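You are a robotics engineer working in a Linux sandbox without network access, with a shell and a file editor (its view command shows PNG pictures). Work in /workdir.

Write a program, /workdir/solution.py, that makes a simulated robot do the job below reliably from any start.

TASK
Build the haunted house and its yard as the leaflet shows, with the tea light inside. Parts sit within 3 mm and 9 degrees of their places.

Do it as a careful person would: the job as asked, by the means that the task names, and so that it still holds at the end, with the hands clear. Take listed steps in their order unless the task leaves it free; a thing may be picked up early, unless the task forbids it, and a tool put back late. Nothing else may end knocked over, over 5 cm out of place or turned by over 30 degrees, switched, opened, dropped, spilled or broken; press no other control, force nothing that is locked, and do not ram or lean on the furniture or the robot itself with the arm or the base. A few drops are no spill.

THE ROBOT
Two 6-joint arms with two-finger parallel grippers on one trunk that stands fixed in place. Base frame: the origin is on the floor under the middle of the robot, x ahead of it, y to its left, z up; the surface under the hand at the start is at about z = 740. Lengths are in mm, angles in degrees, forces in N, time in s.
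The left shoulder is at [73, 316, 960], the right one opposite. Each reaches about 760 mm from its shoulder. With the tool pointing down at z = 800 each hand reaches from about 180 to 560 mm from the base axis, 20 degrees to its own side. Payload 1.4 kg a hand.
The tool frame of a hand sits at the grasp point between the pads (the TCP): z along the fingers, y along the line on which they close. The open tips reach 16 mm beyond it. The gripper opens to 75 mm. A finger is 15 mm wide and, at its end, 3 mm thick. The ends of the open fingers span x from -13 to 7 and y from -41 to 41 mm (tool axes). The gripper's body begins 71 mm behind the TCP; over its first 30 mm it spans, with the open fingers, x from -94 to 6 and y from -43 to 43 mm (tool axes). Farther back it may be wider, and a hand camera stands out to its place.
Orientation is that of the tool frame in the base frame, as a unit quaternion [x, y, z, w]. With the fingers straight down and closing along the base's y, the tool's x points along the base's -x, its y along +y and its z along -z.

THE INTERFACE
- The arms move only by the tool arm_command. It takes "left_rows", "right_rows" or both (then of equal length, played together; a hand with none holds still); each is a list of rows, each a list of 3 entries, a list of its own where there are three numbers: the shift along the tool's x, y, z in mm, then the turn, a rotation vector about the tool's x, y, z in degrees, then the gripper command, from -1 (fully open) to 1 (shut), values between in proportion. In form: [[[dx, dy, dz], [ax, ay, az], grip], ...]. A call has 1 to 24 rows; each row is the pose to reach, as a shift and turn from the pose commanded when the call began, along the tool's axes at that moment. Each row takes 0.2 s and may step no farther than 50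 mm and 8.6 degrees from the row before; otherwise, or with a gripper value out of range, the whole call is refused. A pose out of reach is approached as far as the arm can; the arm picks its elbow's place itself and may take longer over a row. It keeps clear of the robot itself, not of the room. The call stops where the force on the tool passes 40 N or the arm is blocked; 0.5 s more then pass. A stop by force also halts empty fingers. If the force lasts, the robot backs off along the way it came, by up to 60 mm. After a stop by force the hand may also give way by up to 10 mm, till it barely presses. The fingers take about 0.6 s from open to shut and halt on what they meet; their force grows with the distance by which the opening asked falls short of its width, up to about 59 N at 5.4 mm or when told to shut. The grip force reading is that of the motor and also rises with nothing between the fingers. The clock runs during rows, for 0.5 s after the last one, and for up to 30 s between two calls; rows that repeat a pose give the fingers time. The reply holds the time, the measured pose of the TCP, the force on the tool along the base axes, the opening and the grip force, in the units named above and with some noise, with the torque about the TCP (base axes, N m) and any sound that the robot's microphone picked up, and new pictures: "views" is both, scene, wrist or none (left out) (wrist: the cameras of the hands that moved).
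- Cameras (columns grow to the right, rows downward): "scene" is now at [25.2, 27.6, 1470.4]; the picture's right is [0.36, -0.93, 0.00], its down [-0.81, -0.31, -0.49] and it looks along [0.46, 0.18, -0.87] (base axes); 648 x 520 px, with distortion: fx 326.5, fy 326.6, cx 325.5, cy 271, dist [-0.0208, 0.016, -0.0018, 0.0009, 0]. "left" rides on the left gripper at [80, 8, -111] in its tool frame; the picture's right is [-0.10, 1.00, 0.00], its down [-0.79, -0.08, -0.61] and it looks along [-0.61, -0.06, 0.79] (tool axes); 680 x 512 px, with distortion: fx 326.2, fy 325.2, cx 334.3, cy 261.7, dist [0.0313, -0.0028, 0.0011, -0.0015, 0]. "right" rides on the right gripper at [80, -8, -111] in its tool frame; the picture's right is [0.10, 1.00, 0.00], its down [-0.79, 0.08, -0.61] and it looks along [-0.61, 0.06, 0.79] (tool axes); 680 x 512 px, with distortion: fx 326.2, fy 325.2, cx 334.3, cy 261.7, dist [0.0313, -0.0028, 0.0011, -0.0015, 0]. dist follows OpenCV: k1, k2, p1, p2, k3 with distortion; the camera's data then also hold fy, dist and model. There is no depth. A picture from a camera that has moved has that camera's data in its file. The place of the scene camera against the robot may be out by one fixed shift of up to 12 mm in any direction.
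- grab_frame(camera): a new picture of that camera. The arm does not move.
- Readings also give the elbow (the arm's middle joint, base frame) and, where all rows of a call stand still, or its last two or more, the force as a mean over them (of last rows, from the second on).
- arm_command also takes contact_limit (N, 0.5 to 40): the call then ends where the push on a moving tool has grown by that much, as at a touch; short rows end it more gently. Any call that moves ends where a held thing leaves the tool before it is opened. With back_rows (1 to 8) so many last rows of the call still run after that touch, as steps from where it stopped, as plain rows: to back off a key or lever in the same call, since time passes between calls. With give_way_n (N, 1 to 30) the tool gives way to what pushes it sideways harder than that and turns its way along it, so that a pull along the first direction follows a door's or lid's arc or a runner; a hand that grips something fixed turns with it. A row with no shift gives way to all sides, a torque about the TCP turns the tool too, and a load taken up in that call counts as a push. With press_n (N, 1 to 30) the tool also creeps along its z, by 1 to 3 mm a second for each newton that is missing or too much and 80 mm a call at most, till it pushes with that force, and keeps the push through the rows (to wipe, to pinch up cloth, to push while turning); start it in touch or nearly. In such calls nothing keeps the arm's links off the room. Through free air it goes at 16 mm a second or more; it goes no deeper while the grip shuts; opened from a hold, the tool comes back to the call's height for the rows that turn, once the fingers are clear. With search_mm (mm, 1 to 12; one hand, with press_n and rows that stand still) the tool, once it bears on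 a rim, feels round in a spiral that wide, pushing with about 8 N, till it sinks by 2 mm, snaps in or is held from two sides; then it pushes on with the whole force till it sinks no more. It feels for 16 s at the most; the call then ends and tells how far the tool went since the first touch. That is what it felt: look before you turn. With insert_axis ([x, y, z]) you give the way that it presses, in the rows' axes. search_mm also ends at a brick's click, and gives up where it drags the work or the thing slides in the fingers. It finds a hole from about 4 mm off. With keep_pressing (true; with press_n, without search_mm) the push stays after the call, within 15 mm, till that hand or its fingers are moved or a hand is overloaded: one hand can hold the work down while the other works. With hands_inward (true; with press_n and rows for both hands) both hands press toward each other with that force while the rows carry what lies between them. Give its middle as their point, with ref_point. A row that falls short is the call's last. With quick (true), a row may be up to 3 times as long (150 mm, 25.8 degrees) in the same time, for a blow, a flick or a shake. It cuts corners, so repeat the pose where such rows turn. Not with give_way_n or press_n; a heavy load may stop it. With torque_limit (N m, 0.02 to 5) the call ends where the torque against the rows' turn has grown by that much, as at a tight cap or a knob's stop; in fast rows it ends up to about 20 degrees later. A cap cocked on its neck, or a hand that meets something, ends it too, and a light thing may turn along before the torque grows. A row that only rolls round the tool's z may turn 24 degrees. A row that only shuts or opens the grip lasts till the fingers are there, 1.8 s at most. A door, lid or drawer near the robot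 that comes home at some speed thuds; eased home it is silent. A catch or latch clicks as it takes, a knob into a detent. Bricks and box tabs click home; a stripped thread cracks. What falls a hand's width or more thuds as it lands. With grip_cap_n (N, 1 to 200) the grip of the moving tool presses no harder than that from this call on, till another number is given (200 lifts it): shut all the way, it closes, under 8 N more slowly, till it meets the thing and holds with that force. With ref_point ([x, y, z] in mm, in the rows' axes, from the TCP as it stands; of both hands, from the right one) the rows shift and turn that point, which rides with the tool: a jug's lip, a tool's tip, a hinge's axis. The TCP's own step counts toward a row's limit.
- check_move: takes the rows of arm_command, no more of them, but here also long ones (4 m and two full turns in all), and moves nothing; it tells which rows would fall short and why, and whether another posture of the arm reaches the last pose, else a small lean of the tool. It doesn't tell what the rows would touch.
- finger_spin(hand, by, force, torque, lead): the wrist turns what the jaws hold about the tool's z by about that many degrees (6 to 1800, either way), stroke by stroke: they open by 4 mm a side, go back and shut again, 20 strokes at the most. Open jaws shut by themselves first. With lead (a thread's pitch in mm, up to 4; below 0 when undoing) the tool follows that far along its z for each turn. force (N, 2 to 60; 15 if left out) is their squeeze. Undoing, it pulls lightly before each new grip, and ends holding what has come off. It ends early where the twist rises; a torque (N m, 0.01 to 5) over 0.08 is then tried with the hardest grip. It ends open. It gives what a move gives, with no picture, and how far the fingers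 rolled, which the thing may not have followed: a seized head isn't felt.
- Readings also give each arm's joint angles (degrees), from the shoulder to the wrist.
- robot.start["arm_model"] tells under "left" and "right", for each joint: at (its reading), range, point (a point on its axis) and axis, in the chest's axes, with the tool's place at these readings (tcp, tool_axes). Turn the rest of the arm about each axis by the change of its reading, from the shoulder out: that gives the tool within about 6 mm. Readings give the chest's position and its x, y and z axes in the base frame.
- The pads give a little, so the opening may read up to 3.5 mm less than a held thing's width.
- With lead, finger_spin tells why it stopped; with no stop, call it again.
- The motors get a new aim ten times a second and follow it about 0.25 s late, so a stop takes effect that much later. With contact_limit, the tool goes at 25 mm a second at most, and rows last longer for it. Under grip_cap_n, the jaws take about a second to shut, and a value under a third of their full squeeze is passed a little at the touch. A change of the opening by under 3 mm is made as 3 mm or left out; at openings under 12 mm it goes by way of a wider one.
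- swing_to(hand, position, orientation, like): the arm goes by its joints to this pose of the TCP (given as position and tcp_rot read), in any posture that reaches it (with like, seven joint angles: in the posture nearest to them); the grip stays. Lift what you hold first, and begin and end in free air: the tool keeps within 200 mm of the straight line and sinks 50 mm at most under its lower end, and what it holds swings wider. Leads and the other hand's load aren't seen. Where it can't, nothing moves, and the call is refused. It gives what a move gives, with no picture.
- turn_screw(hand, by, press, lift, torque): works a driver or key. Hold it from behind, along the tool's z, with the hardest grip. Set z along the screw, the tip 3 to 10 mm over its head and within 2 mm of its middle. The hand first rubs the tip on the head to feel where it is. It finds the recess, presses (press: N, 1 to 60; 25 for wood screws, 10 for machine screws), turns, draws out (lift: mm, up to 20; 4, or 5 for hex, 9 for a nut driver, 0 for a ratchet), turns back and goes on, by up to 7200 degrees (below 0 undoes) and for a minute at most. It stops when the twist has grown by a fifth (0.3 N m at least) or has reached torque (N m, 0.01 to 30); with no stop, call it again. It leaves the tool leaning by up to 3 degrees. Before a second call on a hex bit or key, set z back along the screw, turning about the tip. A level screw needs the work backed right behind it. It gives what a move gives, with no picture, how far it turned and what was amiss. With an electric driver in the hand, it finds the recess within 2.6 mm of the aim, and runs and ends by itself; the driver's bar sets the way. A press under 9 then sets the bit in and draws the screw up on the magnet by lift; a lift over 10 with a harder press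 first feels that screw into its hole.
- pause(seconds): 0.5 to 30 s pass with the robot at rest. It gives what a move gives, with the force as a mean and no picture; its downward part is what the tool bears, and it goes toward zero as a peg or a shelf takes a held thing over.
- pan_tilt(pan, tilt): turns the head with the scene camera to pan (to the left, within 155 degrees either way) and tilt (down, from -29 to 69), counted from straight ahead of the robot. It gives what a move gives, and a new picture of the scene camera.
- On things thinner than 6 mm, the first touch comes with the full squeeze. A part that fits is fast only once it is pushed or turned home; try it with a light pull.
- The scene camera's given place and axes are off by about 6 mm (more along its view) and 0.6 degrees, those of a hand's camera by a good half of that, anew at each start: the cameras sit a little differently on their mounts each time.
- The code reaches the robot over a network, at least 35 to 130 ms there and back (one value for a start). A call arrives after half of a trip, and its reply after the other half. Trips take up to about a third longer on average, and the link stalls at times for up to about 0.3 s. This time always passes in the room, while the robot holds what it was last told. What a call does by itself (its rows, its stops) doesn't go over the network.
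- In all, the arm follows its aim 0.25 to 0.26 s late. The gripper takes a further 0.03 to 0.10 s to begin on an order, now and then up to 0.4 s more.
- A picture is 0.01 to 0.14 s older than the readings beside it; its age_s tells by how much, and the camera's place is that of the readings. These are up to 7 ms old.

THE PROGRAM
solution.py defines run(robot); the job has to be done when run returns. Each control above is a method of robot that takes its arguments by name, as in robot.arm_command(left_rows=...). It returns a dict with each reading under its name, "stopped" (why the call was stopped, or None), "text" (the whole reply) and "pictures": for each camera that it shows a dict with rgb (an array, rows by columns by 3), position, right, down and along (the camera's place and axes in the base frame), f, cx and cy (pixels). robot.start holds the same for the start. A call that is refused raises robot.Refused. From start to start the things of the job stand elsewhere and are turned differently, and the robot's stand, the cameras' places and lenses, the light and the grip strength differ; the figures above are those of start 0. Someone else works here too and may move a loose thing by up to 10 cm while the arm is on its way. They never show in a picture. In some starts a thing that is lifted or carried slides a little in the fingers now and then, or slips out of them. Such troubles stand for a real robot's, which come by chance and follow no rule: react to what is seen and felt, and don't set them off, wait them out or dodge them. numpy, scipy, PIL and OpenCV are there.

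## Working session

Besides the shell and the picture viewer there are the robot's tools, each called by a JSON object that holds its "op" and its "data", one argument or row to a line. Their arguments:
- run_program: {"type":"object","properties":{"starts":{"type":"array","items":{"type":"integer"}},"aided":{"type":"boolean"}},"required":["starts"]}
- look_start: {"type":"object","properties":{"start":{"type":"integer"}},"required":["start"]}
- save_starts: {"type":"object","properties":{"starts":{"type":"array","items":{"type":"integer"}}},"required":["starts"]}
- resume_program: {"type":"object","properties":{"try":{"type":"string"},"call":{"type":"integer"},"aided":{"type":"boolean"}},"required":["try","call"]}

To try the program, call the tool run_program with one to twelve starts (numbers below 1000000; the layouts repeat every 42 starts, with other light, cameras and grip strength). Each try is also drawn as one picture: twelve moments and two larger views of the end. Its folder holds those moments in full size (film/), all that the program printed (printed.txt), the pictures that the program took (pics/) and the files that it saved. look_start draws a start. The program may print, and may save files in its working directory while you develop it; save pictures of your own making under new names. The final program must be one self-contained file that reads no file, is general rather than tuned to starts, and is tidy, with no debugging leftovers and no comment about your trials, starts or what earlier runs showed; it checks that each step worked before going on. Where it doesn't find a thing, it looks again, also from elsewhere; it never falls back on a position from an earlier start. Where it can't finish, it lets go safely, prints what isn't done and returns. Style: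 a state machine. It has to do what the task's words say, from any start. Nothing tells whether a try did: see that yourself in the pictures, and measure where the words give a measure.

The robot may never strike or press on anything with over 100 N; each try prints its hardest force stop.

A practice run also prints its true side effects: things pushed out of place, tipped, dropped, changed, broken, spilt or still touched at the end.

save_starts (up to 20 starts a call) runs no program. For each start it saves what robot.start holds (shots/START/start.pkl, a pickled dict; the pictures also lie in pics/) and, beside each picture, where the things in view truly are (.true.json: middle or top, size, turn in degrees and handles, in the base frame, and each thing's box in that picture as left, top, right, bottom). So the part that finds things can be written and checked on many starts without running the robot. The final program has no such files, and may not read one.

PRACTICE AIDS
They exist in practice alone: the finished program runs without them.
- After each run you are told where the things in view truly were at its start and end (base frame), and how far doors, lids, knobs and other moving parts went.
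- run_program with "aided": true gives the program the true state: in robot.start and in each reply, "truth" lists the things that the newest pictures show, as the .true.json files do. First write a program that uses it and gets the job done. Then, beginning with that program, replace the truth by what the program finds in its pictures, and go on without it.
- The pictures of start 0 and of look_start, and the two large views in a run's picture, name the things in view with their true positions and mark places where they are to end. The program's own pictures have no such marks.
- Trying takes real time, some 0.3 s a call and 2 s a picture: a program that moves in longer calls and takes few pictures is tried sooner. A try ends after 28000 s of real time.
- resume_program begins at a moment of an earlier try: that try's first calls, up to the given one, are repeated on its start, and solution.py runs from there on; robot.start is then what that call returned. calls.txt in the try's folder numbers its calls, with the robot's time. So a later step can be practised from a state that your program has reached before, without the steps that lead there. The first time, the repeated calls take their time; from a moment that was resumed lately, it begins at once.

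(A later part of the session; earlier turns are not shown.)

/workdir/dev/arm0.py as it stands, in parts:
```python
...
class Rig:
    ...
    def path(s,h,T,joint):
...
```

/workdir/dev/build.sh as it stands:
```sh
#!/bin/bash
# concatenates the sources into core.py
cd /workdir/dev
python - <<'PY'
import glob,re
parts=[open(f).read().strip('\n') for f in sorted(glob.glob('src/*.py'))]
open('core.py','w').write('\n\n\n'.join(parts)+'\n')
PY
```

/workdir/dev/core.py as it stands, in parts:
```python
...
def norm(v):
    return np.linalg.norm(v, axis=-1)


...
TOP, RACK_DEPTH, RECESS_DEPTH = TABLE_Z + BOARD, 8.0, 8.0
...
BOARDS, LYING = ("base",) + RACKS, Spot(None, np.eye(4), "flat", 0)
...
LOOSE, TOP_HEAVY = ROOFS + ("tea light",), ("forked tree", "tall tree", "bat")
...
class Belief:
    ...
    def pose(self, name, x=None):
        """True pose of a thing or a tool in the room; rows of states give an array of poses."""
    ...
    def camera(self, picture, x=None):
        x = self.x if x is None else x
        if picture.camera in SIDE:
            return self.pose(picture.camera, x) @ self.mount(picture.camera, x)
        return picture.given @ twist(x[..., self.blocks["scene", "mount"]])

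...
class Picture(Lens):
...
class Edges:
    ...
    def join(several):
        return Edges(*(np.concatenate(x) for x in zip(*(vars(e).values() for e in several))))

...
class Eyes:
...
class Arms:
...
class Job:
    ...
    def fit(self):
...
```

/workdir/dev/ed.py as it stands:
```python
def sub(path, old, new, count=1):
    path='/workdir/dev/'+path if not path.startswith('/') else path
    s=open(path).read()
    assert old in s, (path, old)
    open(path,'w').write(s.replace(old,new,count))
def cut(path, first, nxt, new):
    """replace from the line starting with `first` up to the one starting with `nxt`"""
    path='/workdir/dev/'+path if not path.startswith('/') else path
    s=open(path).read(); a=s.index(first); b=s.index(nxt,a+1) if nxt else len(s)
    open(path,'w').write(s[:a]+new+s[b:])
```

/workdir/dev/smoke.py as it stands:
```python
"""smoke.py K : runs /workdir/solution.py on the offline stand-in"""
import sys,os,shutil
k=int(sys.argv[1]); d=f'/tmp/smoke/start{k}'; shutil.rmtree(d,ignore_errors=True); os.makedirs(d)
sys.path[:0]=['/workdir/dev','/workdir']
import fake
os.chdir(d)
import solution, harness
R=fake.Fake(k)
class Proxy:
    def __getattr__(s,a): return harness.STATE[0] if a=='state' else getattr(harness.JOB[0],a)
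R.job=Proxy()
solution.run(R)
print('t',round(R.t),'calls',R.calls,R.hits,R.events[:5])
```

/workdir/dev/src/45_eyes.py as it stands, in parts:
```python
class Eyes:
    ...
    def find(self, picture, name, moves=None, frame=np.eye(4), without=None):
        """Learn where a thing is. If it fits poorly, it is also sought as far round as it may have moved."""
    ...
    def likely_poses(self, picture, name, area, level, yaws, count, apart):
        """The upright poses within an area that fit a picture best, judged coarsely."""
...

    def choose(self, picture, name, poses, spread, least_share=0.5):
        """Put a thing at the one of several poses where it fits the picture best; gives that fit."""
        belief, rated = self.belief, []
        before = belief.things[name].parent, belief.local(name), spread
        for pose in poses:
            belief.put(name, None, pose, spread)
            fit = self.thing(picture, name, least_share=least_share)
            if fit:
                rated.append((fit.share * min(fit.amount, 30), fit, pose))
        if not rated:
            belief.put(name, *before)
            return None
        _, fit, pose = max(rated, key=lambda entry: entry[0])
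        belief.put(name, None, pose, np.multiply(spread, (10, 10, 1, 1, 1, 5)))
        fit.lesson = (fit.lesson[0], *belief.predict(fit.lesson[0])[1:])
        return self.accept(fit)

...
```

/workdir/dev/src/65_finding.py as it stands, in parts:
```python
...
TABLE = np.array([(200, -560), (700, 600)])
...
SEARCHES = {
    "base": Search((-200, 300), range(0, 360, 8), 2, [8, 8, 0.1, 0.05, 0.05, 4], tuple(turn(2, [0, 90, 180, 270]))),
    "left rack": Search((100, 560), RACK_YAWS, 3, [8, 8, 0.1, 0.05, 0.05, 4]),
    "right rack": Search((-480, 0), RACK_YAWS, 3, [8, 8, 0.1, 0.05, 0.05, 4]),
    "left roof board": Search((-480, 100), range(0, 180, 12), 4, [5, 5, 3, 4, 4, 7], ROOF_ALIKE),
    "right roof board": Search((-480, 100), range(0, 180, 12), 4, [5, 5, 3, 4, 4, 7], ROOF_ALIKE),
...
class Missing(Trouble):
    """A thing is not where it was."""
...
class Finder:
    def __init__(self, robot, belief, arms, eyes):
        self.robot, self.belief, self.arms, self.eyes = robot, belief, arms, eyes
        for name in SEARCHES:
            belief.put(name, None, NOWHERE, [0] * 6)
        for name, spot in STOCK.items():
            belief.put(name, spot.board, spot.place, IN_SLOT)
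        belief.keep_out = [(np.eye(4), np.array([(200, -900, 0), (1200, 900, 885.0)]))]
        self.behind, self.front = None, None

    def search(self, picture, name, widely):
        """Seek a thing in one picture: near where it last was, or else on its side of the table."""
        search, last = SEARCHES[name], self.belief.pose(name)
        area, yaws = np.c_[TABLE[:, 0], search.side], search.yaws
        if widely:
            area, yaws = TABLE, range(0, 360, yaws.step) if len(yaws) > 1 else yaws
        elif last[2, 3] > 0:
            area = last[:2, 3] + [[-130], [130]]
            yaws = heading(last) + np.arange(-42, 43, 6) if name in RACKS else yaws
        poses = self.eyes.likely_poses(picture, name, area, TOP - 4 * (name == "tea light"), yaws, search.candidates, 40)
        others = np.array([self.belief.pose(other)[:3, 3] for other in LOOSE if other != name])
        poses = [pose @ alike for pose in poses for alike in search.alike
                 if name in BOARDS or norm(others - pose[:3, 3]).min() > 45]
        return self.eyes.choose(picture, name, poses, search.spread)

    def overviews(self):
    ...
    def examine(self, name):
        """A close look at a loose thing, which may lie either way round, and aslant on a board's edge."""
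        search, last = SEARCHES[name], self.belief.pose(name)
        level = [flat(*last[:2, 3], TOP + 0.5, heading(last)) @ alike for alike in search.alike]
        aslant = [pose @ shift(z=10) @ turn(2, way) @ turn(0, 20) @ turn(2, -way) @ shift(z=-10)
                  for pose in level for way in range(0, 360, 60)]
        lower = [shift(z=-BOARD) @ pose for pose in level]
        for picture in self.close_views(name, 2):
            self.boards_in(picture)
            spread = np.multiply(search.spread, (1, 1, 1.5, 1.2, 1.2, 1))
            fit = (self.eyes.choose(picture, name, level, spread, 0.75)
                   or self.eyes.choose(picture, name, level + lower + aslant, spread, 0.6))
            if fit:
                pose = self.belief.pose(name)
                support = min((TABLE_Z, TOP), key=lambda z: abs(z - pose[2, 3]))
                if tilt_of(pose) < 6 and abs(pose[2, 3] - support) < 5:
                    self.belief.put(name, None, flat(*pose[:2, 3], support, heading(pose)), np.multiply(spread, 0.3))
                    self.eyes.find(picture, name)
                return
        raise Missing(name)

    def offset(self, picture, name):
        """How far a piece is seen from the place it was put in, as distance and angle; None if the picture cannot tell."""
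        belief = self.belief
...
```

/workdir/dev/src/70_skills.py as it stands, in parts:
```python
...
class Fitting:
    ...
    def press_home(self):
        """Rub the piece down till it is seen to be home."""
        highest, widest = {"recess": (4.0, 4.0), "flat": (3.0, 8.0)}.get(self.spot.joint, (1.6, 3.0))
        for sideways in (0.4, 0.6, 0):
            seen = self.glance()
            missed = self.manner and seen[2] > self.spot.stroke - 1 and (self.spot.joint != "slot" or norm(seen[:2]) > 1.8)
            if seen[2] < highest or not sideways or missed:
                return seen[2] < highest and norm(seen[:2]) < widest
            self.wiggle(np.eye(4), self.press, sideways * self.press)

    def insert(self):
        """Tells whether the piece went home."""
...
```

```bash
cd /workdir/dev; python3 show.py 035_start438 99:tea 100:tea 112:tea 113:tea 176:tea 177:tea plain=1 2>&1 | tail -3; cp ../tmp/g0.png ../tmp/g1.png;  python3 show.py 035_start438 99:tea 100:tea 112:tea 113:tea 176:tea 177:tea; cat src/25_bodies.py src/28_kit.py
```

```text
ROOF_SLOPE, DORMER = 41.63, 16.0
SHAPES["roof board"] = [  # x down the slope from the slots' middle, z up from the underside
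    Prism([(-32.1, -52)] + [p for y in np.arange(-45.5, 46, 13) for p in arc(36.9, y, 6.5, 6.5, -90, 60, 6)]
          + [(36.9, 52), (-32.1, 52)], 0, THICK, "dark", [oblong(0, y, 15.6, SLOT) for y in (-42, 42)]),
    Prism(oblong(1, 0, 26, 24), THICK, THICK + DORMER, "hidden"),
    Prism(oblong(1, 0, 23, 21), THICK + DORMER, THICK + DORMER + 0.1, "lit")]
SHAPES["tea light"] = [Prism(circle(0, 0, 19, 32), 0, 18, "lit", burnt=False),
                       Prism(circle(0, 0, 4.5, 10), 18, 37, "hidden")]
SHAPES["rack"] = [Prism(oblong(0, 0, 260, 290), -BOARD, 0, step=6)]


@lru_cache(maxsize=None)
def kind_of(name):
    return next(kind for kind in SHAPES if kind in name)


def skin_of(kind):
    """Points on a piece's edges."""
    return np.concatenate([apply(prism.frame, np.c_[rim, np.full(len(rim), level)])
                           for prism in SHAPES[kind] for level in (prism.low, prism.high)
                           for rim in (prism.outline, prism.points[~prism.in_hole][::2])])


SKINS = {kind: skin_of(kind) for kind in SHAPES}


# --------------------------------------------------------------------------
# The room that the robot takes up
# --------------------------------------------------------------------------


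class Hull:
    """A convex solid, given by its corners."""

    def __init__(self, corners, spacing):
        self.corners = np.array(corners, float)
        hull = ConvexHull(self.corners)
        self.planes = np.unique(hull.equations.round(4), axis=0)
        dense = []
        for a, b, c in self.corners[hull.simplices]:
            n = int(max(norm(b - a), norm(c - a), norm(c - b)) * 3 / spacing) + 1
            dense += [a + (b - a) * i / n + (c - a) * j / n for i in range(n + 1) for j in range(n + 1 - i)]
        dense = np.array(dense)
        skin, far = list(self.corners), norm(dense[:, None] - self.corners).min(1)
        while far.max() > 0.7 * spacing:
            skin.append(dense[far.argmax()])
            far = np.minimum(far, norm(dense - skin[-1]))
        self.skin = np.array(skin)

    def distance(self, points):
        return (points @ self.planes[:, :3].T + self.planes[:, 3]).max(-1)

    def hides(self, points, eye, margin):
        here = points @ self.planes[:, :3].T + self.planes[:, 3] - margin
        there = self.planes[:, :3] @ eye + self.planes[:, 3] - margin
        cut = here / np.where(here == there, 1e-9, here - there)
        first = np.where(here > 0, np.where(there > 0, 2, cut), 0).max(1)
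        return first < np.where((here <= 0) & (there > 0), cut, 1).min(1)


def block(x, y, z):
    return [(i, j, k) for i in x for j in y for k in z]


FINGER_CUTS = [block((-5, 6.5), (0, 2.5), (15.5,)), block((-25, 6.5), (0, 6), (-9,)),
               block((-73, 6.5), (0, 23), (-52,)), block((-94, 6.5), (0, 29), (-71,))]
FINGER = [Hull(a + b, spacing) for a, b, spacing in zip(FINGER_CUTS, FINGER_CUTS[1:], (5, 9, 13))]
HOUSING = [Hull(block((-94, 6), (-46, 46), (-101, -66)), 14),
           Hull([(x, y, z) for x, y in circle(-44, 0, 36, 8) for z in (-175, -101)], 20)]
CAMERA_BOX = block((-15, 15), (-15, 15), (-28, 2))
CAMERA = {hand: [Hull(apply(camera_mount(hand), CAMERA_BOX), 12),
                 Hull(block((-10,), (-6, 8), (-140, -124)) + list(apply(camera_mount(hand), block((-8, 8), (-8, 8), (-14,)))), 16)]
          for hand in SIDE}


def hand_solids(hand, opening):
    """The hand's solids, each with its frame in the tool's."""
    jaws = [np.diag([1.0, side, 1, 1]) @ shift(y=opening / 2) for side in (1, -1)]
    return [(hull, jaw) for jaw in jaws for hull in FINGER] + [(hull, np.eye(4)) for hull in HOUSING + CAMERA[hand]]


@lru_cache(maxsize=64)
def hand_skin(hand, opening):
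    return np.concatenate([apply(frame, hull.skin) for hull, frame in hand_solids(hand, opening)])


ARM_BALLS = ([(1, (0, 0, z), 42) for z in (0, 55, 110, 165, 215)] + [(2, (0, 0, 0), 55), (2, (-55, 0, 15), 55)]
             + [(2, (-60, 0, z), 42) for z in (70, 115, 160, 200)]
             + [(3, (0, 0, 0), 48), (3, (0, 0, 36), 48), (3, (-58, 0, 70), 44), (4, (0, 0, 0), 42)])  # link, middle, radius
ARM_RADII = np.array([radius for _, _, radius in ARM_BALLS], float)
ARM_BERTHS = ARM_RADII + ([0] * 5 + [30] * 2 + [12] * 4 + [0] * 4)  # the robot keeps the other arm well off an elbow


def arm_balls(frames):
    return np.stack([apply(frames[link], [point])[..., 0, :] for link, point, _ in ARM_BALLS], -2)
# --------------------------------------------------------------------------
# The leaflet, and how each piece can be held
# --------------------------------------------------------------------------

TOP, RACK_DEPTH, RECESS_DEPTH = TABLE_Z + BOARD, 8.0, 8.0


@dataclass(eq=False)
class Spot:
    """Somewhere for a piece to sit."""
    board: str
    place: np.ndarray  # in the board's frame
    joint: str = "slot"  # or "lap", "pegs", "recess", "flat"
    stroke: float = TAB  # from where the piece first meets its mates to its place
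    mates: tuple = ()


def rack_slots(rack, places):
    return {name: Spot(rack, flat(x, y, -RACK_DEPTH, yaw), "slot", RACK_DEPTH) for name, (x, y, yaw) in places.items()}


STOCK = rack_slots("left rack", {
    "door gable": (-68, 105, 0), "window gable": (68, 105, 0), "forked tree": (-60, 20, 0), "tall tree": (60, 20, 0),
    "left wall": (-68, -55, 0), "right wall": (68, -55, 0), "ridge": (-54.3, -120, 180), "bat": (80, -120, 0),
}) | rack_slots("right rack", {
    "left gravestone": (-105, 30, 0), "ghost": (-35, 30, 0), "right gravestone": (30, 30, 0), "pumpkin": (98, 30, 0),
    "left fence": (-60, 100, 0), "right fence": (60, 100, 0)})

RACKS, WALLS, GABLES = ("left rack", "right rack"), ("left wall", "right wall"), ("window gable", "door gable")
BOARDS, LYING = ("base",) + RACKS, Spot(None, np.eye(4), "flat", 0)
ROOFS = ("left roof board", "right roof board")
LOOSE, TOP_HEAVY = ROOFS + ("tea light",), ("forked tree", "tall tree", "bat")
ON_SLOPE = turn(1, ROOF_SLOPE) @ shift(x=40.3)
LEAFLET = {  # in the order of its steps
    "tea light": Spot("base", flat(*HOUSE, -RECESS_DEPTH, 0), "recess", RECESS_DEPTH),
    "left wall": Spot("base", flat(-77, 42, -TAB, 90)),
    "right wall": Spot("base", flat(7, 42, -TAB, 90)),
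    "window gable": Spot("base", flat(-35, 84, -TAB, 0), "lap", 70, WALLS),
    "door gable": Spot("base", flat(-35, 0, -TAB, 0), "lap", 70, WALLS),
    "ridge": Spot("base", flat(-35, 32, 92.2, -90), "lap", 22.8, GABLES),
    "left roof board": Spot("base", flat(*HOUSE, 118.7, 180) @ ON_SLOPE, "pegs", 7.0, GABLES),
    "right roof board": Spot("base", flat(*HOUSE, 118.7, 0) @ ON_SLOPE, "pegs", 7.0, GABLES),
    "bat": Spot("base", flat(-35, -20, 107.6, 0), "lap", 23.6, ("ridge",)),
    "forked tree": Spot("base", flat(74, 55, -TAB, 0)),
    "tall tree": Spot("base", flat(74, 55, 0, 90), "lap", 57.3, ("forked tree",)),
    "left gravestone": Spot("base", flat(48, -18, -TAB, 0)),
    "right gravestone": Spot("base", flat(92, -18, -TAB, 0)),
    "pumpkin": Spot("base", flat(22, -58, -TAB, 0)),
    "ghost": Spot("base", flat(-85, -52, -TAB, 0)),
    "left fence": Spot("base", flat(-70, -96, -TAB, 0)),
    "right fence": Spot("base", flat(70, -96, -TAB, 0)),
}


def poses_at(spot, name):
    """The poses, in the board's frame, in which a piece sits rightly at a spot."""
    if kind_of(name) == "tea light":
        yaws = range(0, 360, 45)
    else:
        yaws = (0,) if spot is LEAFLET[name] and kind_of(name) in ("ridge", "roof board") else (0, 180)
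    return [spot.place @ turn(2, yaw) for yaw in yaws]


def half_foot(name):
    """Half the length of the part of a plate that stands in a slot."""
    outline = SHAPES[kind_of(name)][0].outline
    return outline[outline[:, 1] < 3, 0].max()


FINGERTIP, PAD = 15.5, 5.0  # beyond the tool's point
PAD_PLACES = {  # where the middle of the pads may lie on each plate, the best first
    "wall": [(0, 56)], "door gable": [(0, 95), (0, 75)], "window gable": [(0, 102), (0, 66)],
    "ridge": [(-10, 24), (10, 24)], "bat": [(-14, 26), (14, 26)], "forked tree": [(0, 48), (0, 56), (0, 36)],
    "tall tree": [(0, 88), (0, 98)], "fence": [(0, 29)], "ghost": [(0, 46), (0, 55), (0, 34)],
    "pumpkin": [(0, 30), (0, 35)], "gravestone": [(0, 31), (0, 38)],
}
EDGE_PLACES = {  # x, z, width
    "gravestone": (0, 27, 27.0), "forked tree": (0, 40, 18.8), "tall tree": (0, 55, 19.0), "ghost": (0, 23, 34.8),
    "ridge": (-35, 59.8, 24.0), "pumpkin": (0, 25, 50.0)}


@dataclass
class Grasp:
    pose: np.ndarray  # of the tool, in the piece's frame
    width: float
    cost: float


def face_grasps(pads):
    return [Grasp(shift(x, 0, z) @ turn(1, tilt) @ turn(2, flip) @ DOWN @ shift(z=-PAD), THICK, (tilt / 45)**2 + 0.2 * rank)
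            for rank, (x, z) in enumerate(pads) for tilt in range(-70, 71, 10) for flip in (0, 180)]


def edge_grasps(kind, x, z, width):
    """Grasps of a narrow plate by its two edges, which let the hand lean out of the plate's plane."""
    grasps = [Grasp(flat(x, 0, z, 90) @ turn(1, tilt) @ turn(2, flip) @ DOWN @ shift(z=-PAD), width, 6 + (tilt / 60)**2)
              for tilt in range(-60, 61, 15) for flip in (0, 180)]
    prism = SHAPES[kind][0]
    return [grasp for grasp in grasps
            if prism.distance(apply(inv(prism.frame) @ grasp.pose, hand_skin("left", width + 9))).min() > 2]


def side_grasps(x, y, lowest, sides, tilts):
    """Grasps of an upright block by its sides (closing direction: width), with the fingers above a level."""
    grasps = []
    for (yaw, width), tilt, flip in itertools.product(sides.items(), tilts, (0, 180)):
        pose = turn(1, tilt) @ turn(2, flip) @ DOWN @ shift(z=3 - FINGERTIP)
        depth = apply(pose, np.concatenate(FINGER_CUTS))[:, 2].min()
        if depth > -7:
            grasps.append(Grasp(flat(x, y, lowest - depth, yaw) @ pose, width, (tilt / 35)**2))
    return grasps


GRASPS = {kind: face_grasps(pads) for kind, pads in PAD_PLACES.items()}
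for kind, place in EDGE_PLACES.items():
    GRASPS[kind] += edge_grasps(kind, *place)
GRASPS["roof board"] = side_grasps(1, 0, THICK + 1.5, {0: 24, 90: 26}, range(-50, 51, 10))
GRASPS["tea light"] = side_grasps(0, 0, RECESS_DEPTH + 0.5, dict.fromkeys(range(0, 180, 30), 38), range(-30, 31, 15))
GRASPS["base"] = (side_grasps(-84.2, 42, -6.5, {90: 59.6}, range(-50, 51, 10))
                  + side_grasps(-35, 85.7, -6.5, {0: 48.6}, range(-50, 51, 10)))


def hooking(joint, side):
    """How a piece is led into a tight joint: it leans, so that one edge dips in, and is drawn against the far wall.

    Gives that edge in the piece's frame, the way to draw it along y, and the lean.
    """
    edge, draw, lean = {"slot": (2.0, 1, 16.0), "recess": (19.0, 1, 9.0), "pegs": (44.0, -1, 12.0)}[joint]
    return np.array([0, edge * side, 0]), draw * side, -lean * side


def leaning(edge, lean, offset):
    """A piece's pose, relative to its upright pose at the joint's mouth, when it leans about an edge."""
    return shift(*(edge + offset)) @ turn(0, lean) @ shift(*-edge)
```

View /workdir/tmp/g0.png

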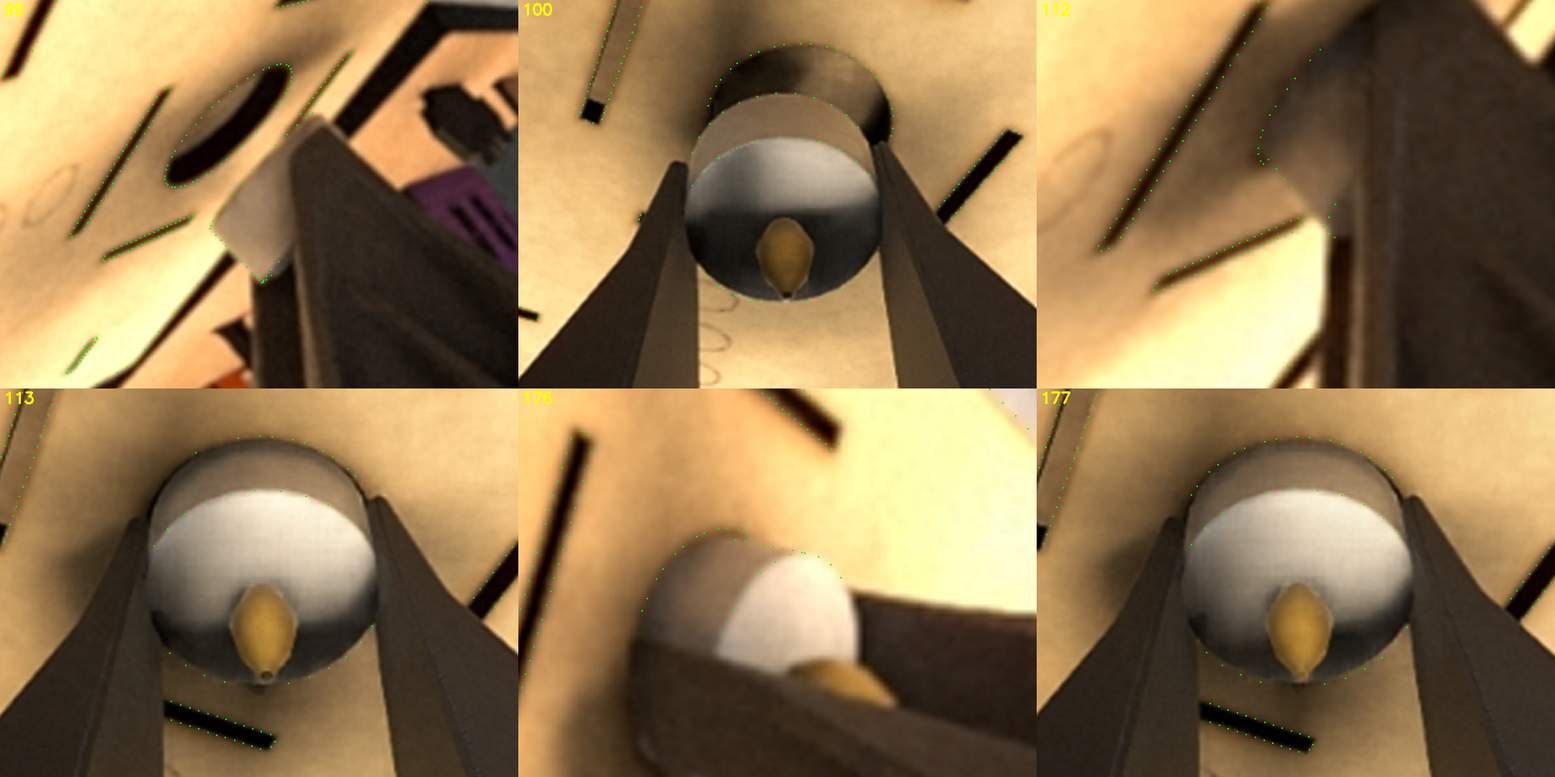

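```bash
cd /workdir/dev; cp -r src src_bak_035; cat > /tmp/e.py <<'EOF'
import sys; sys.path.insert(0,'/workdir/dev')
from ed import *
F='src/65_finding.py'
sub(F,'''        self.behind, self.front = None, None
''','''        self.behind, self.front = None, None
        self.misses = {name: [] for name in SEARCHES}  # where close looks have lately failed to show a thing
''')
sub(F,'''        """Seek a thing in one picture: near where it last was, or else on its side of the table."""
        search, last = SEARCHES[name], self.belief.pose(name)
        area, yaws = np.c_[TABLE[:, 0], search.side], search.yaws
        if widely:
''','''        """Seek a thing in one picture: near where it last was, or else on its side of the table."""
        def trust(pose):
            return 0.8 ** sum(norm(miss - pose[:2, 3]) < 35 for miss in misses)

        search, last, misses = SEARCHES[name], self.belief.pose(name), self.misses[name]
        area, yaws = np.c_[TABLE[:, 0], search.side], search.yaws
        if widely or len(misses) % 3 == 2:
''')
sub(F,'''        poses = self.eyes.likely_poses(picture, name, area, TOP - 4 * (name == "tea light"), yaws, search.candidates, 40)
''','''        if name in LOOSE:  # not among the leaflet's drawings
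            area = np.minimum(area, (max(self.belief.pose(board)[0, 3] for board in BOARDS) + 125, np.inf)) - [[1], [0]]
        poses = self.eyes.likely_poses(picture, name, area, TOP - 4 * (name == "tea light"), yaws,
                                       search.candidates + len(misses), 40)
''')
sub(F,'''        return self.eyes.choose(picture, name, poses, search.spread)
''','''        return self.eyes.choose(picture, name, poses, search.spread, trust=trust)
''')
sub(F,'''                    self.eyes.find(picture, name)
                return
        raise Missing(name)
''','''                    self.eyes.find(picture, name)
                self.misses[name].clear()
                return
        self.misses[name].append(last[:2, 3])
        raise Missing(name)
''')
F='src/45_eyes.py'
sub(F,'''    def choose(self, picture, name, poses, spread, least_share=0.5):''','''    def choose(self, picture, name, poses, spread, least_share=0.5, trust=lambda pose: 1.0):''')
sub(F,'''                rated.append((fit.share * min(fit.amount, 30), fit, pose))''','''                rated.append((fit.share * min(fit.amount, 30) * trust(belief.camera(picture) @ fit.pose), fit, pose))''')
F='src/70_skills.py'
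sub(F,'''{"recess": (4.0, 4.0), "flat"''','''{"recess": (5.5, 4.0), "flat"''')
EOF
python3 /tmp/e.py; ./build.sh; cat src/40_vision.py
```

```text
# --------------------------------------------------------------------------
# Seeing: the models' edges are fitted to the edges in a picture
# --------------------------------------------------------------------------


class Lens:
    def __init__(self, data):
        self.focal = np.array([data["f"], data.get("fy", data["f"])], float)
        self.centre = np.array([data["cx"], data["cy"]], float)
        self.dist = np.array(data.get("dist", np.zeros(5)), float)
        self.size = np.array(data["rgb"].shape[1::-1])

    def project(self, points):
        """Pixels of points given in the camera's frame."""
        depth = np.maximum(points[..., 2], 1.0)
        x, y = np.clip(points[..., 0] / depth, -2, 2), np.clip(points[..., 1] / depth, -2, 2)
        k1, k2, p1, p2, k3 = self.dist
        r = x * x + y * y
        radial = 1 + r * (k1 + r * (k2 + r * k3))
        return self.centre + self.focal * np.stack([x * radial + 2 * p1 * x * y + p2 * (r + 2 * x * x),
                                                    y * radial + p1 * (r + 2 * y * y) + 2 * p2 * x * y], -1)

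    def shows(self, pixels, border=5):
        return ((pixels > border) & (pixels < self.size - 1 - border)).all(-1)


class Picture(Lens):
    def __init__(self, camera, data):
        super().__init__(data)
        self.camera = camera
        u, _, v = np.linalg.svd(np.array([data["right"], data["down"], data["along"]], float).T)
        self.given = shift(*data["position"])
        self.given[:3, :3] = u @ v
        self.rgb = cv2.GaussianBlur(np.asarray(data["rgb"], np.float32), (0, 0), 0.7)
        self.light = (self.rgb.mean(2) + self.rgb.max(2)) / 2
        self._maps = {}

    def sample(self, image, pixels):
        pixels = pixels.astype(np.float32)
        return cv2.remap(image, pixels[..., 0], pixels[..., 1], cv2.INTER_CUBIC, borderMode=cv2.BORDER_REPLICATE)

    def edge_maps(self, blur):
        """Nearness to an edge: eight maps by the way it brightens, eight for colour edges of either way."""
        if not self._maps:
            level = cv2.GaussianBlur(self.light, (0, 0), 2) + 40
            dx, dy = (cv2.Sobel(np.dstack([self.light, self.rgb]), -1, *d, scale=1 / 8) / level[..., None]
                      for d in ((1, 0), (0, 1)))
            maps = []
            for angle in np.radians(np.arange(0, 180, 45)):
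                across = dx * math.cos(angle) + dy * math.sin(angle)
                clean = abs(across) - 0.8 * abs(dy * math.cos(angle) - dx * math.sin(angle))
                maps.append((clean[..., 0] * (across[..., 0] > 0), clean[..., 0] * (across[..., 0] < 0),
                             clean[..., 1:].max(2)))
            order = [m[k] for k in (0, 1, 2) for m in maps]
            self._maps[0] = [np.uint8(np.clip(m / 0.06 - 0.2, 0, 1) * 255) for m in order]
        if blur not in self._maps:
            disc = cv2.getStructuringElement(cv2.MORPH_ELLIPSE, (2 * (blur // 2) + 1,) * 2)
            near = [cv2.GaussianBlur(cv2.dilate(m, disc), (0, 0), blur / 2) for m in self._maps[0]]
            near = [cv2.addWeighted(m, 0.5, cv2.blur(m, (6 * blur + 15,) * 2), -0.3, 80) for m in near]
            self._maps[blur] = np.array(near + near[8:])
        return self._maps[blur]


@dataclass
class Edges:
    """Sample points on a model's edges, in the model's frame."""
    points: np.ndarray
    tangents: np.ndarray
    bright: np.ndarray
    known: np.ndarray
    lengths: np.ndarray

    def __getitem__(self, keep):
        return Edges(*(values[keep] for values in vars(self).values()))

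    def __len__(self):
        return len(self.points)

    @staticmethod
    def join(several):
        return Edges(*(np.concatenate(x) for x in zip(*(vars(e).values() for e in several))))

    def moved(self, T):
        R = T[:3, :3].T
        return Edges(apply(T, self.points), self.tangents @ R, self.bright @ R, self.known, self.lengths)

    def in_picture(self, lens, T):
        """Pixels, unit normals toward the brighter side, and weights by length in the picture."""
        pixels = lens.project(apply(T, self.points))
        along = (lens.project(apply(T, self.points + 0.1 * self.tangents)) - pixels) * 10
        normals = unit(along @ [[0, 1], [-1, 0]])
        side = ((lens.project(apply(T, self.points + 0.1 * self.bright)) - pixels) * normals).sum(-1)
        return pixels, normals * np.where(side < 0, -1, 1)[..., None], np.minimum(norm(along) * self.lengths / 3, 1.5)


def facing_edges(shape, eye):
    """A shape's edges that the shape itself does not hide from an eye in its frame."""
    edges = Edges.join([Edges(*prism.edges(apply(inv(prism.frame), [eye])[0])).moved(prism.frame)
                        for prism in shape if prism.face != "hidden"])
    for prism in shape:
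        back = inv(prism.frame)
        edges = edges[~prism.hides(apply(back, edges.points), apply(back, [eye])[0], -0.35)]
    return edges


def finger_edges(opening):
    """The outlines of the two fingertips as the hand's own camera sees them, in the tool's frame."""
    rows = []
    for side in (1, -1):
        for a, b, bright in (((6.5, 2.3, 13), (6.5, 5.6, -9), (0, 1, 0)), ((-5.4, 0, 12.8), (-30, 0, -20.4), (0, -1, 0)),
                             ((6.5, 0.5, 14.5), (6.5, 1.7, 14.5), (0, 0, 1))):
            a, b = (np.multiply(np.add(p, (0, opening / 2, 0)), (1, side, 1)) for p in (a, b))
            for part in np.linspace(0, 1, max(4, int(norm(b - a) / 2))):
                rows.append((a + part * (b - a), unit(b - a), np.multiply(bright, (1.0, side, 1)), True, 2.0))
    return Edges(*(np.array(x) for x in zip(*rows)))


def edge_scores(picture, edges, poses, blur, most=160):
    """How well the edges lie on the picture's, for each of an array of poses (model in camera)."""
    edges = edges[np.unique(np.linspace(0, len(edges) - 1, most).astype(int))]
    maps, scores = picture.edge_maps(blur), []
    for some in np.array_split(poses, 1 + len(poses) // 500):
        alike = some if np.ptp(some[:, :3, :3], axis=0).max() > 0.4 else some[:1]
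        _, normals, weights = edges.in_picture(picture, alike)
        bins = np.int32(np.round(np.arctan2(normals[..., 1], normals[..., 0]) / (math.pi / 4))) % 8 + 8 * ~edges.known
        pixels = picture.project(apply(some, edges.points))
        index = np.int32(np.clip(pixels, 0, picture.size - 1) + 0.49)
        found = (maps[bins, index[..., 1], index[..., 0]] - 80.0) / 127 * picture.shows(pixels, 1)
        scores.append((found * weights).sum(1) / (weights.sum(1) + 1e-9))
    return np.concatenate(scores)


def pixel_jacobian(picture, edges, T):
    """Pixels per unit of a twist of the model, shaped (point, 2, 6)."""
    moved = picture.project(apply(T @ twist(np.vstack([np.zeros(6), 0.01 * np.eye(6)])), edges.points))
    return np.moveaxis(moved[1:] - moved[0], 0, -1) / 0.01


def coarse_fit(picture, edges, T, prior, rng):
    """The twist, within the prior's spread, that brings the edges near the picture's."""
    J = pixel_jacobian(picture, edges, T)
    doubt = math.sqrt(np.einsum("nia,ab,nib->n", J, prior, J).mean())
    best, spread, unlikely = np.zeros(6), 1.7 * prior, inv(prior)
    for blur in (b for b in (8, 4, 2, 2) if doubt > 0.55 * b):
        tries = rng.multivariate_normal(best, spread, int(np.clip(25 * doubt**2, 500, 5000)), method="eigh")
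        tries[0] = best
        scores = edge_scores(picture, edges, T @ twist(tries), blur)
        scores -= 0.003 * np.einsum("na,ab,nb->n", tries, unlikely, tries)
        best = tries[np.argmax(scores)]
        spread = inv(unlikely + np.einsum("nia,nib->ab", J, J) / len(edges) / (0.45 * blur)**2)
        doubt = min(doubt, 2.0 * blur)
    return best


@dataclass
class Fit:
    pose: np.ndarray  # model in camera
    covariance: np.ndarray
    share: float  # of the expected edges that were found
    amount: float  # of edge that was found
    surprise: float  # squared distance from what was expected, in standard deviations
    found: bool = False
    lesson: tuple = ()  # what the belief needs to learn from it

    def __bool__(self):
        return bool(self.found)


def edge_offsets(picture, edges, pixels, normals, reach):
    """For each sample the places of the two clearest edges along its normal, and their clearness."""
    steps = np.arange(-reach - 1, reach + 1.01, 0.5)
    probes = pixels[:, None] + steps[:, None] * normals[:, None]
    light, colour = picture.sample(picture.light, probes), picture.sample(picture.rgb, probes)
    slope = np.where(edges.known[:, None], light[:, 2:] - light[:, :-2], norm(colour[:, 2:] - colour[:, :-2]) / 1.5)
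    clear = slope / (light.mean(1, keepdims=True) + 40)
    before, here, after = slope[:, :-2], slope[:, 1:-1], slope[:, 2:]
    peaks = np.where((here >= before) & (here > after), clear[:, 1:-1], 0)
    places = steps[2:-2] + 0.25 * (before - after) / np.minimum(before - 2 * here + after, -1e-6)
    order = np.argsort(-peaks, 1)[:, :2]
    peaks = np.take_along_axis(peaks, order, 1)
    peaks[:, 1] *= peaks[:, 1] > 0.35 * peaks[:, 0]
    return np.take_along_axis(places, order, 1), np.clip(peaks / 0.04 - 0.7, 0, 1) * picture.shows(pixels, 3)[:, None]


def fine_fit(picture, edges, T, prior, start):
    """Robust least squares of the edge distances, from the twist `start` on."""
    d, unlikely = start.copy(), inv(prior)
    for reach, width in ((4, 1.5), (3, 0.8), (2.5, 0.6)):
        pixels, normals, weights = edges.in_picture(picture, T @ twist(d))
        J = np.einsum("ni,nia->na", normals, pixel_jacobian(picture, edges, T @ twist(d)))
        places, clear = edge_offsets(picture, edges, pixels, normals, reach)
        step = np.zeros(6)
        for _ in range(6):
            misses = places - (J @ step)[:, None]
            belief = clear / (1 + (misses / width)**2)**1.5
            pick = np.arange(len(edges)), belief.argmax(1)
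            w = weights * belief[pick] / (0.35 + weights.sum() / 300)
            information = (J.T * w) @ J
            step = np.linalg.solve(information + unlikely, (J.T * w) @ places[pick] - unlikely @ d)
        d = untwist(twist(d) @ twist(step))
    amount = (weights * clear[pick] * (abs(misses[pick]) < 1.2)).sum()
    return Fit(T @ twist(d), inv(information + unlikely), amount / weights.sum(), amount, d @ unlikely @ d)
```

```bash
cd /workdir/dev; cat > /tmp/e.py <<'EOF'
import sys; sys.path.insert(0,'/workdir/dev')
from ed import *
F='src/65_finding.py'
sub(F,'''        if name in LOOSE:  # not among the leaflet's drawings
            area = np.minimum(area, (max(self.belief.pose(board)[0, 3] for board in BOARDS) + 125, np.inf)) - [[1], [0]]
''','''        if name in LOOSE:  # not among the drawings on the leaflet, which stands behind the boards
            farthest = max(TABLE[:, 0].mean(), *(self.belief.pose(board)[0, 3] for board in BOARDS))
            area = np.minimum(area, (farthest + 125, np.inf))
''')
EOF
python3 /tmp/e.py; ./build.sh
cat > t_surv.py <<'EOF'
"""first survey picture of recorded tries -> search results"""
import os; os.environ['OMP_NUM_THREADS']='1'; os.environ['OPENBLAS_NUM_THREADS']='1'
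from load import *
import glob,json,re
from PIL import Image
cv2.setNumThreads(1)
def data(path):
    x={k:np.array(v) if isinstance(v,list) else v for k,v in json.load(open(path[:-4]+'.json')).items()}; x['rgb']=np.array(Image.open(path)); return x
class R: pass
for run in sys.argv[1:]:
    calls=pickle.load(open(run+'/calls.pkl','rb'))
    r=R(); r.start=calls[1][3]|{'pictures':{c:data(f'{run}/pics/000_{c}.png') for c in('scene','left','right')}}
    B=Belief(); rng=np.random.default_rng(0); A=Arms(r,B,rng); E=Eyes(r,B,rng); Fi=Finder(r,B,A,E)
    f=[p for p in sorted(glob.glob(run+'/pics/*_scene.png')) if '/000_' not in p][0]
    p=Picture('scene',data(f)); out=[]
    ch=E.choose; R2=[]
    th=E.thing
    def thing(picture,name,*a,**k):
        fit=th(picture,name,*a,**k)
        if fit: R2.append((fit.share*min(fit.amount,30),fit.share,fit.amount,(B.camera(picture)@fit.pose)[:2,3]))
        return fit
    E.thing=thing
    for n in SEARCHES:
        R2.clear(); f=Fi.search(p,n,False)
        if n in LOOSE:
            T=B.pose(n); rivals=[x for x in R2 if norm(x[3]-T[:2,3])>40 and not (n=='left roof board' and x[1]>0.62 and x[2]>50)]
            rv=max(rivals,key=lambda x:x[0]) if rivals else (0,0,0,np.zeros(2))
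            out.append(f'{n[:5]} {T[:2,3].round().astype(int)} {f.share if f else 0:.2f}/{f.amount if f else 0:.0f} vs {rv[1]:.2f}/{rv[2]:.0f}@{rv[3].round().astype(int)}')
    print(run[-12:],' | '.join(out),flush=True)
EOF
nproc; ls -d ../runs/03[015]_* | xargs -P 4 -n 3 python3 t_surv.py 2>&1 | sort
```

```text
2
030_start336 left  [ 374 -121] 0.83/71 vs 0.51/45@[ 326 -110] | right [323  -5] 0.79/68 vs 0.53/36@[ 326 -110] | tea l [ 284 -203] 0.76/23 vs 0.53/14@[ 545 -318]
030_start343 left  [ 322 -320] 0.90/68 vs 0.00/0@[0 0] | right [ 313 -198] 0.82/64 vs 0.64/36@[ 275 -311] | tea l [ 271 -409] 0.91/18 vs 0.00/0@[0 0]
030_start347 left  [ 389 -237] 0.89/76 vs 0.00/0@[0 0] | right [ 384 -119] 0.80/66 vs 0.00/0@[0 0] | tea l [ 392 -326] 1.00/20 vs 0.00/0@[0 0]
030_start352 left  [ 353 -293] 0.91/65 vs 0.00/0@[0 0] | right [345 -78] 0.83/57 vs 0.00/0@[0 0] | tea l [ 518 -219] 1.00/14 vs 0.00/0@[0 0]
030_start356 left  [ 364 -280] 0.89/71 vs 0.51/42@[ 317 -268] | right [ 297 -146] 0.80/66 vs 0.00/0@[0 0] | tea l [ 405 -385] 1.00/18 vs 0.51/13@[ 262 -208]
030_start363 left  [242 -90] 0.93/57 vs 0.81/38@[ 214 -320] | right [ 214 -320] 0.81/38 vs 0.00/0@[0 0] | tea l [ 333 -311] 1.00/15 vs 0.00/0@[0 0]
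030_start367 left  [ 412 -317] 0.87/59 vs 0.68/46@[ 421 -193] | right [ 414 -185] 0.85/56 vs 0.57/29@[ 362 -334] | tea l [ 437 -425] 0.93/14 vs 0.00/0@[0 0]
030_start372 left  [ 365 -208] 0.88/61 vs 0.00/0@[0 0] | right [328 -37] 0.80/55 vs 0.00/0@[0 0] | tea l [421 -86] 1.00/15 vs 0.52/11@[ 546 -366]
030_start373 left  [ 353 -123] 0.89/67 vs 0.52/39@[329 -11] | right [326 -18] 0.80/57 vs 0.00/0@[0 0] | tea l [ 352 -213] 1.00/18 vs 0.00/0@[0 0]
030_start374 left  [ 349 -193] 0.89/60 vs 0.72/50@[ 348 -296] | right [ 348 -286] 0.87/60 vs 0.60/32@[ 301 -190] | tea l [ 351 -377] 1.00/16 vs 0.51/11@[ 523 -479]
030_start377 left  [ 405 -166] 0.89/58 vs 0.72/47@[425 -55] | right [415 -57] 0.88/54 vs 0.00/0@[0 0] | tea l [ 376 -267] 1.00/15 vs 0.00/0@[0 0]
030_start392 left  [ 404 -186] 0.81/66 vs 0.00/0@[0 0] | right [ 388 -334] 0.73/59 vs 0.00/0@[0 0] | tea l [ 383 -425] 0.96/19 vs 0.68/17@[ 355 -334]
031_start421 left  [ 245 -282] 0.90/57 vs 0.00/0@[0 0] | right [ 261 -166] 0.83/60 vs 0.00/0@[0 0] | tea l [ 256 -372] 1.00/17 vs 0.00/0@[0 0]
031_start422 left  [ 363 -127] 0.87/71 vs 0.53/44@[ 316 -120] | right [357 -35] 0.84/66 vs 0.57/42@[311 -58] | tea l [ 401 -216] 1.00/19 vs 0.00/0@[0 0]
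031_start423 left  [ 413 -236] 0.89/59 vs 0.60/42@[ 364 -227] | right [ 408 -144] 0.88/57 vs 0.57/38@[ 360 -143] | tea l [ 330 -336] 0.84/21 vs 0.00/0@[0 0]
031_start424 left  [ 295 -225] 0.91/72 vs 0.68/48@[ 239 -118] | right [ 234 -110] 0.81/59 vs 0.51/32@[ 248 -246] | tea l [ 277 -330] 1.00/19 vs 0.58/5@[ 465 -271]
031_start425 left  [ 405 -153] 0.87/72 vs 0.00/0@[0 0] | right [417 -72] 0.80/63 vs 0.00/0@[0 0] | tea l [ 395 -241] 1.00/20 vs 0.00/0@[0 0]
031_start426 left  [367 -94] 0.85/65 vs 0.64/44@[ 287 -240] | right [ 285 -230] 0.82/56 vs 0.00/0@[0 0] | tea l [ 341 -342] 1.00/18 vs 0.58/5@[ 508 -282]
031_start428 left  [ 328 -296] 0.83/64 vs 0.00/0@[0 0] | right [ 403 -127] 0.82/59 vs 0.00/0@[0 0] | tea l [ 443 -377] 0.97/17 vs 0.00/0@[0 0]
031_start429 left  [ 353 -289] 0.87/55 vs 0.73/47@[ 310 -157] | right [ 320 -160] 0.82/53 vs 0.60/27@[ 307 -295] | tea l [ 354 -365] 1.00/14 vs 0.00/0@[0 0]
031_start430 left  [ 419 -189] 0.89/58 vs 0.77/48@[437 -72] | right [439 -62] 0.85/53 vs 0.00/0@[0 0] | tea l [ 423 -278] 0.98/15 vs 0.61/11@[357 -67]
031_start432 left  [ 376 -232] 0.90/59 vs 0.68/46@[324 -98] | right [316 -92] 0.83/55 vs 0.00/0@[0 0] | tea l [ 395 -343] 0.93/15 vs 0.63/12@[ 551 -420]
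031_start433 left  [ 310 -228] 0.88/75 vs 0.52/44@[ 265 -132] | right [ 312 -135] 0.84/70 vs 0.53/44@[ 265 -133] | tea l [ 312 -319] 1.00/20 vs 0.53/5@[ 481 -287]
031_start435 left  [ 377 -230] 0.89/66 vs 0.00/0@[0 0] | right [396 -85] 0.82/60 vs 0.00/0@[0 0] | tea l [ 307 -324] 0.89/21 vs 0.58/12@[ 555 -419]
035_start437 left  [ 302 -220] 0.90/75 vs 0.54/46@[ 253 -126] | right [ 300 -128] 0.87/71 vs 0.54/46@[ 253 -126] | tea l [ 357 -323] 1.00/19 vs 0.58/5@[ 470 -263]
035_start438 left  [ 406 -296] 0.90/64 vs 0.58/43@[ 357 -284] | right [ 405 -203] 0.89/64 vs 0.59/32@[ 357 -283] | tea l [ 316 -396] 0.75/20 vs 0.00/0@[0 0]
035_start439 left  [ 369 -128] 0.83/73 vs 0.00/0@[0 0] | right [291 -29] 0.78/70 vs 0.60/39@[ 322 -148] | tea l [ 340 -227] 1.00/22 vs 0.00/0@[0 0]
035_start441 left  [328 -28] 0.89/73 vs 0.52/45@[ 281 -119] | right [ 329 -129] 0.87/74 vs 0.57/43@[ 281 -119] | tea l [ 306 -239] 1.00/21 vs 0.55/13@[268  -7]
035_start442 left  [ 423 -127] 0.89/64 vs 0.00/0@[0 0] | right [350 -12] 0.79/59 vs 0.00/0@[0 0] | tea l [ 427 -217] 1.00/17 vs 0.53/12@[ 591 -326]
035_start443 left  [ 281 -259] 0.89/62 vs 0.82/48@[ 275 -124] | right [ 275 -124] 0.85/57 vs 0.00/0@[0 0] | tea l [ 210 -359] 1.00/13 vs 0.59/13@[ 449 -452]
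035_start444 left  [ 387 -183] 0.91/57 vs 0.75/47@[373 -68] | right [376 -58] 0.86/54 vs 0.00/0@[0 0] | tea l [ 370 -272] 1.00/15 vs 0.67/12@[ 555 -365]
035_start445 left  [ 312 -332] 0.90/67 vs 0.00/0@[0 0] | right [ 261 -209] 0.86/66 vs 0.61/34@[ 263 -348] | tea l [ 297 -423] 1.00/17 vs 0.00/0@[0 0]
035_start446 left  [ 267 -387] 0.79/70 vs 0.52/46@[ 286 -202] | right [ 320 -199] 0.77/67 vs 0.00/0@[0 0] | tea l [ 367 -433] 0.99/19 vs 0.72/20@[ 285 -194]
035_start448 left  [ 409 -287] 0.90/66 vs 0.00/0@[0 0] | right [ 350 -173] 0.77/59 vs 0.00/0@[0 0] | tea l [ 463 -390] 0.99/16 vs 0.74/18@[ 317 -185]
035_start449 left  [ 349 -185] 0.86/73 vs 0.57/50@[ 302 -174] | right [293 -99] 0.77/55 vs 0.00/0@[0 0] | tea l [ 365 -282] 0.90/18 vs 0.67/18@[ 252 -113]
035_start450 left  [ 362 -172] 0.90/75 vs 0.00/0@[0 0] | right [382 -51] 0.82/68 vs 0.00/0@[0 0] | tea l [ 406 -265] 1.00/19 vs 0.00/0@[0 0]
```

```bash
cd /workdir/dev; cat > /tmp/e.py <<'EOF'
import sys; sys.path.insert(0,'/workdir/dev')
from ed import *
sub('src/65_finding.py','return 0.8 ** sum(','return 0.65 ** sum(')
sub('src/45_eyes.py','rated.append((fit.share * min(fit.amount, 30)','rated.append((fit.share**2 * min(fit.amount, 30)')
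EOF
python3 /tmp/e.py; ./build.sh; time python3 smoke.py 29 2>&1 | tail -5
```

```text
839 fit: the left fence does not go in
887 fit: the left fence does not go in
1000 The haunted house and its yard are built.
t 1000 calls 656 {'RELEASE tea light l fine base': -5.8, 'RELEASE pumpkin l fine arm': -2.1, 'FIT left fence r fine base': -5.8} ['clamp', 'clamp', 'clamp', 'clamp', 'clamp']
real	1m31.714s
user	1m30.866s
sys	0m0.816s
```

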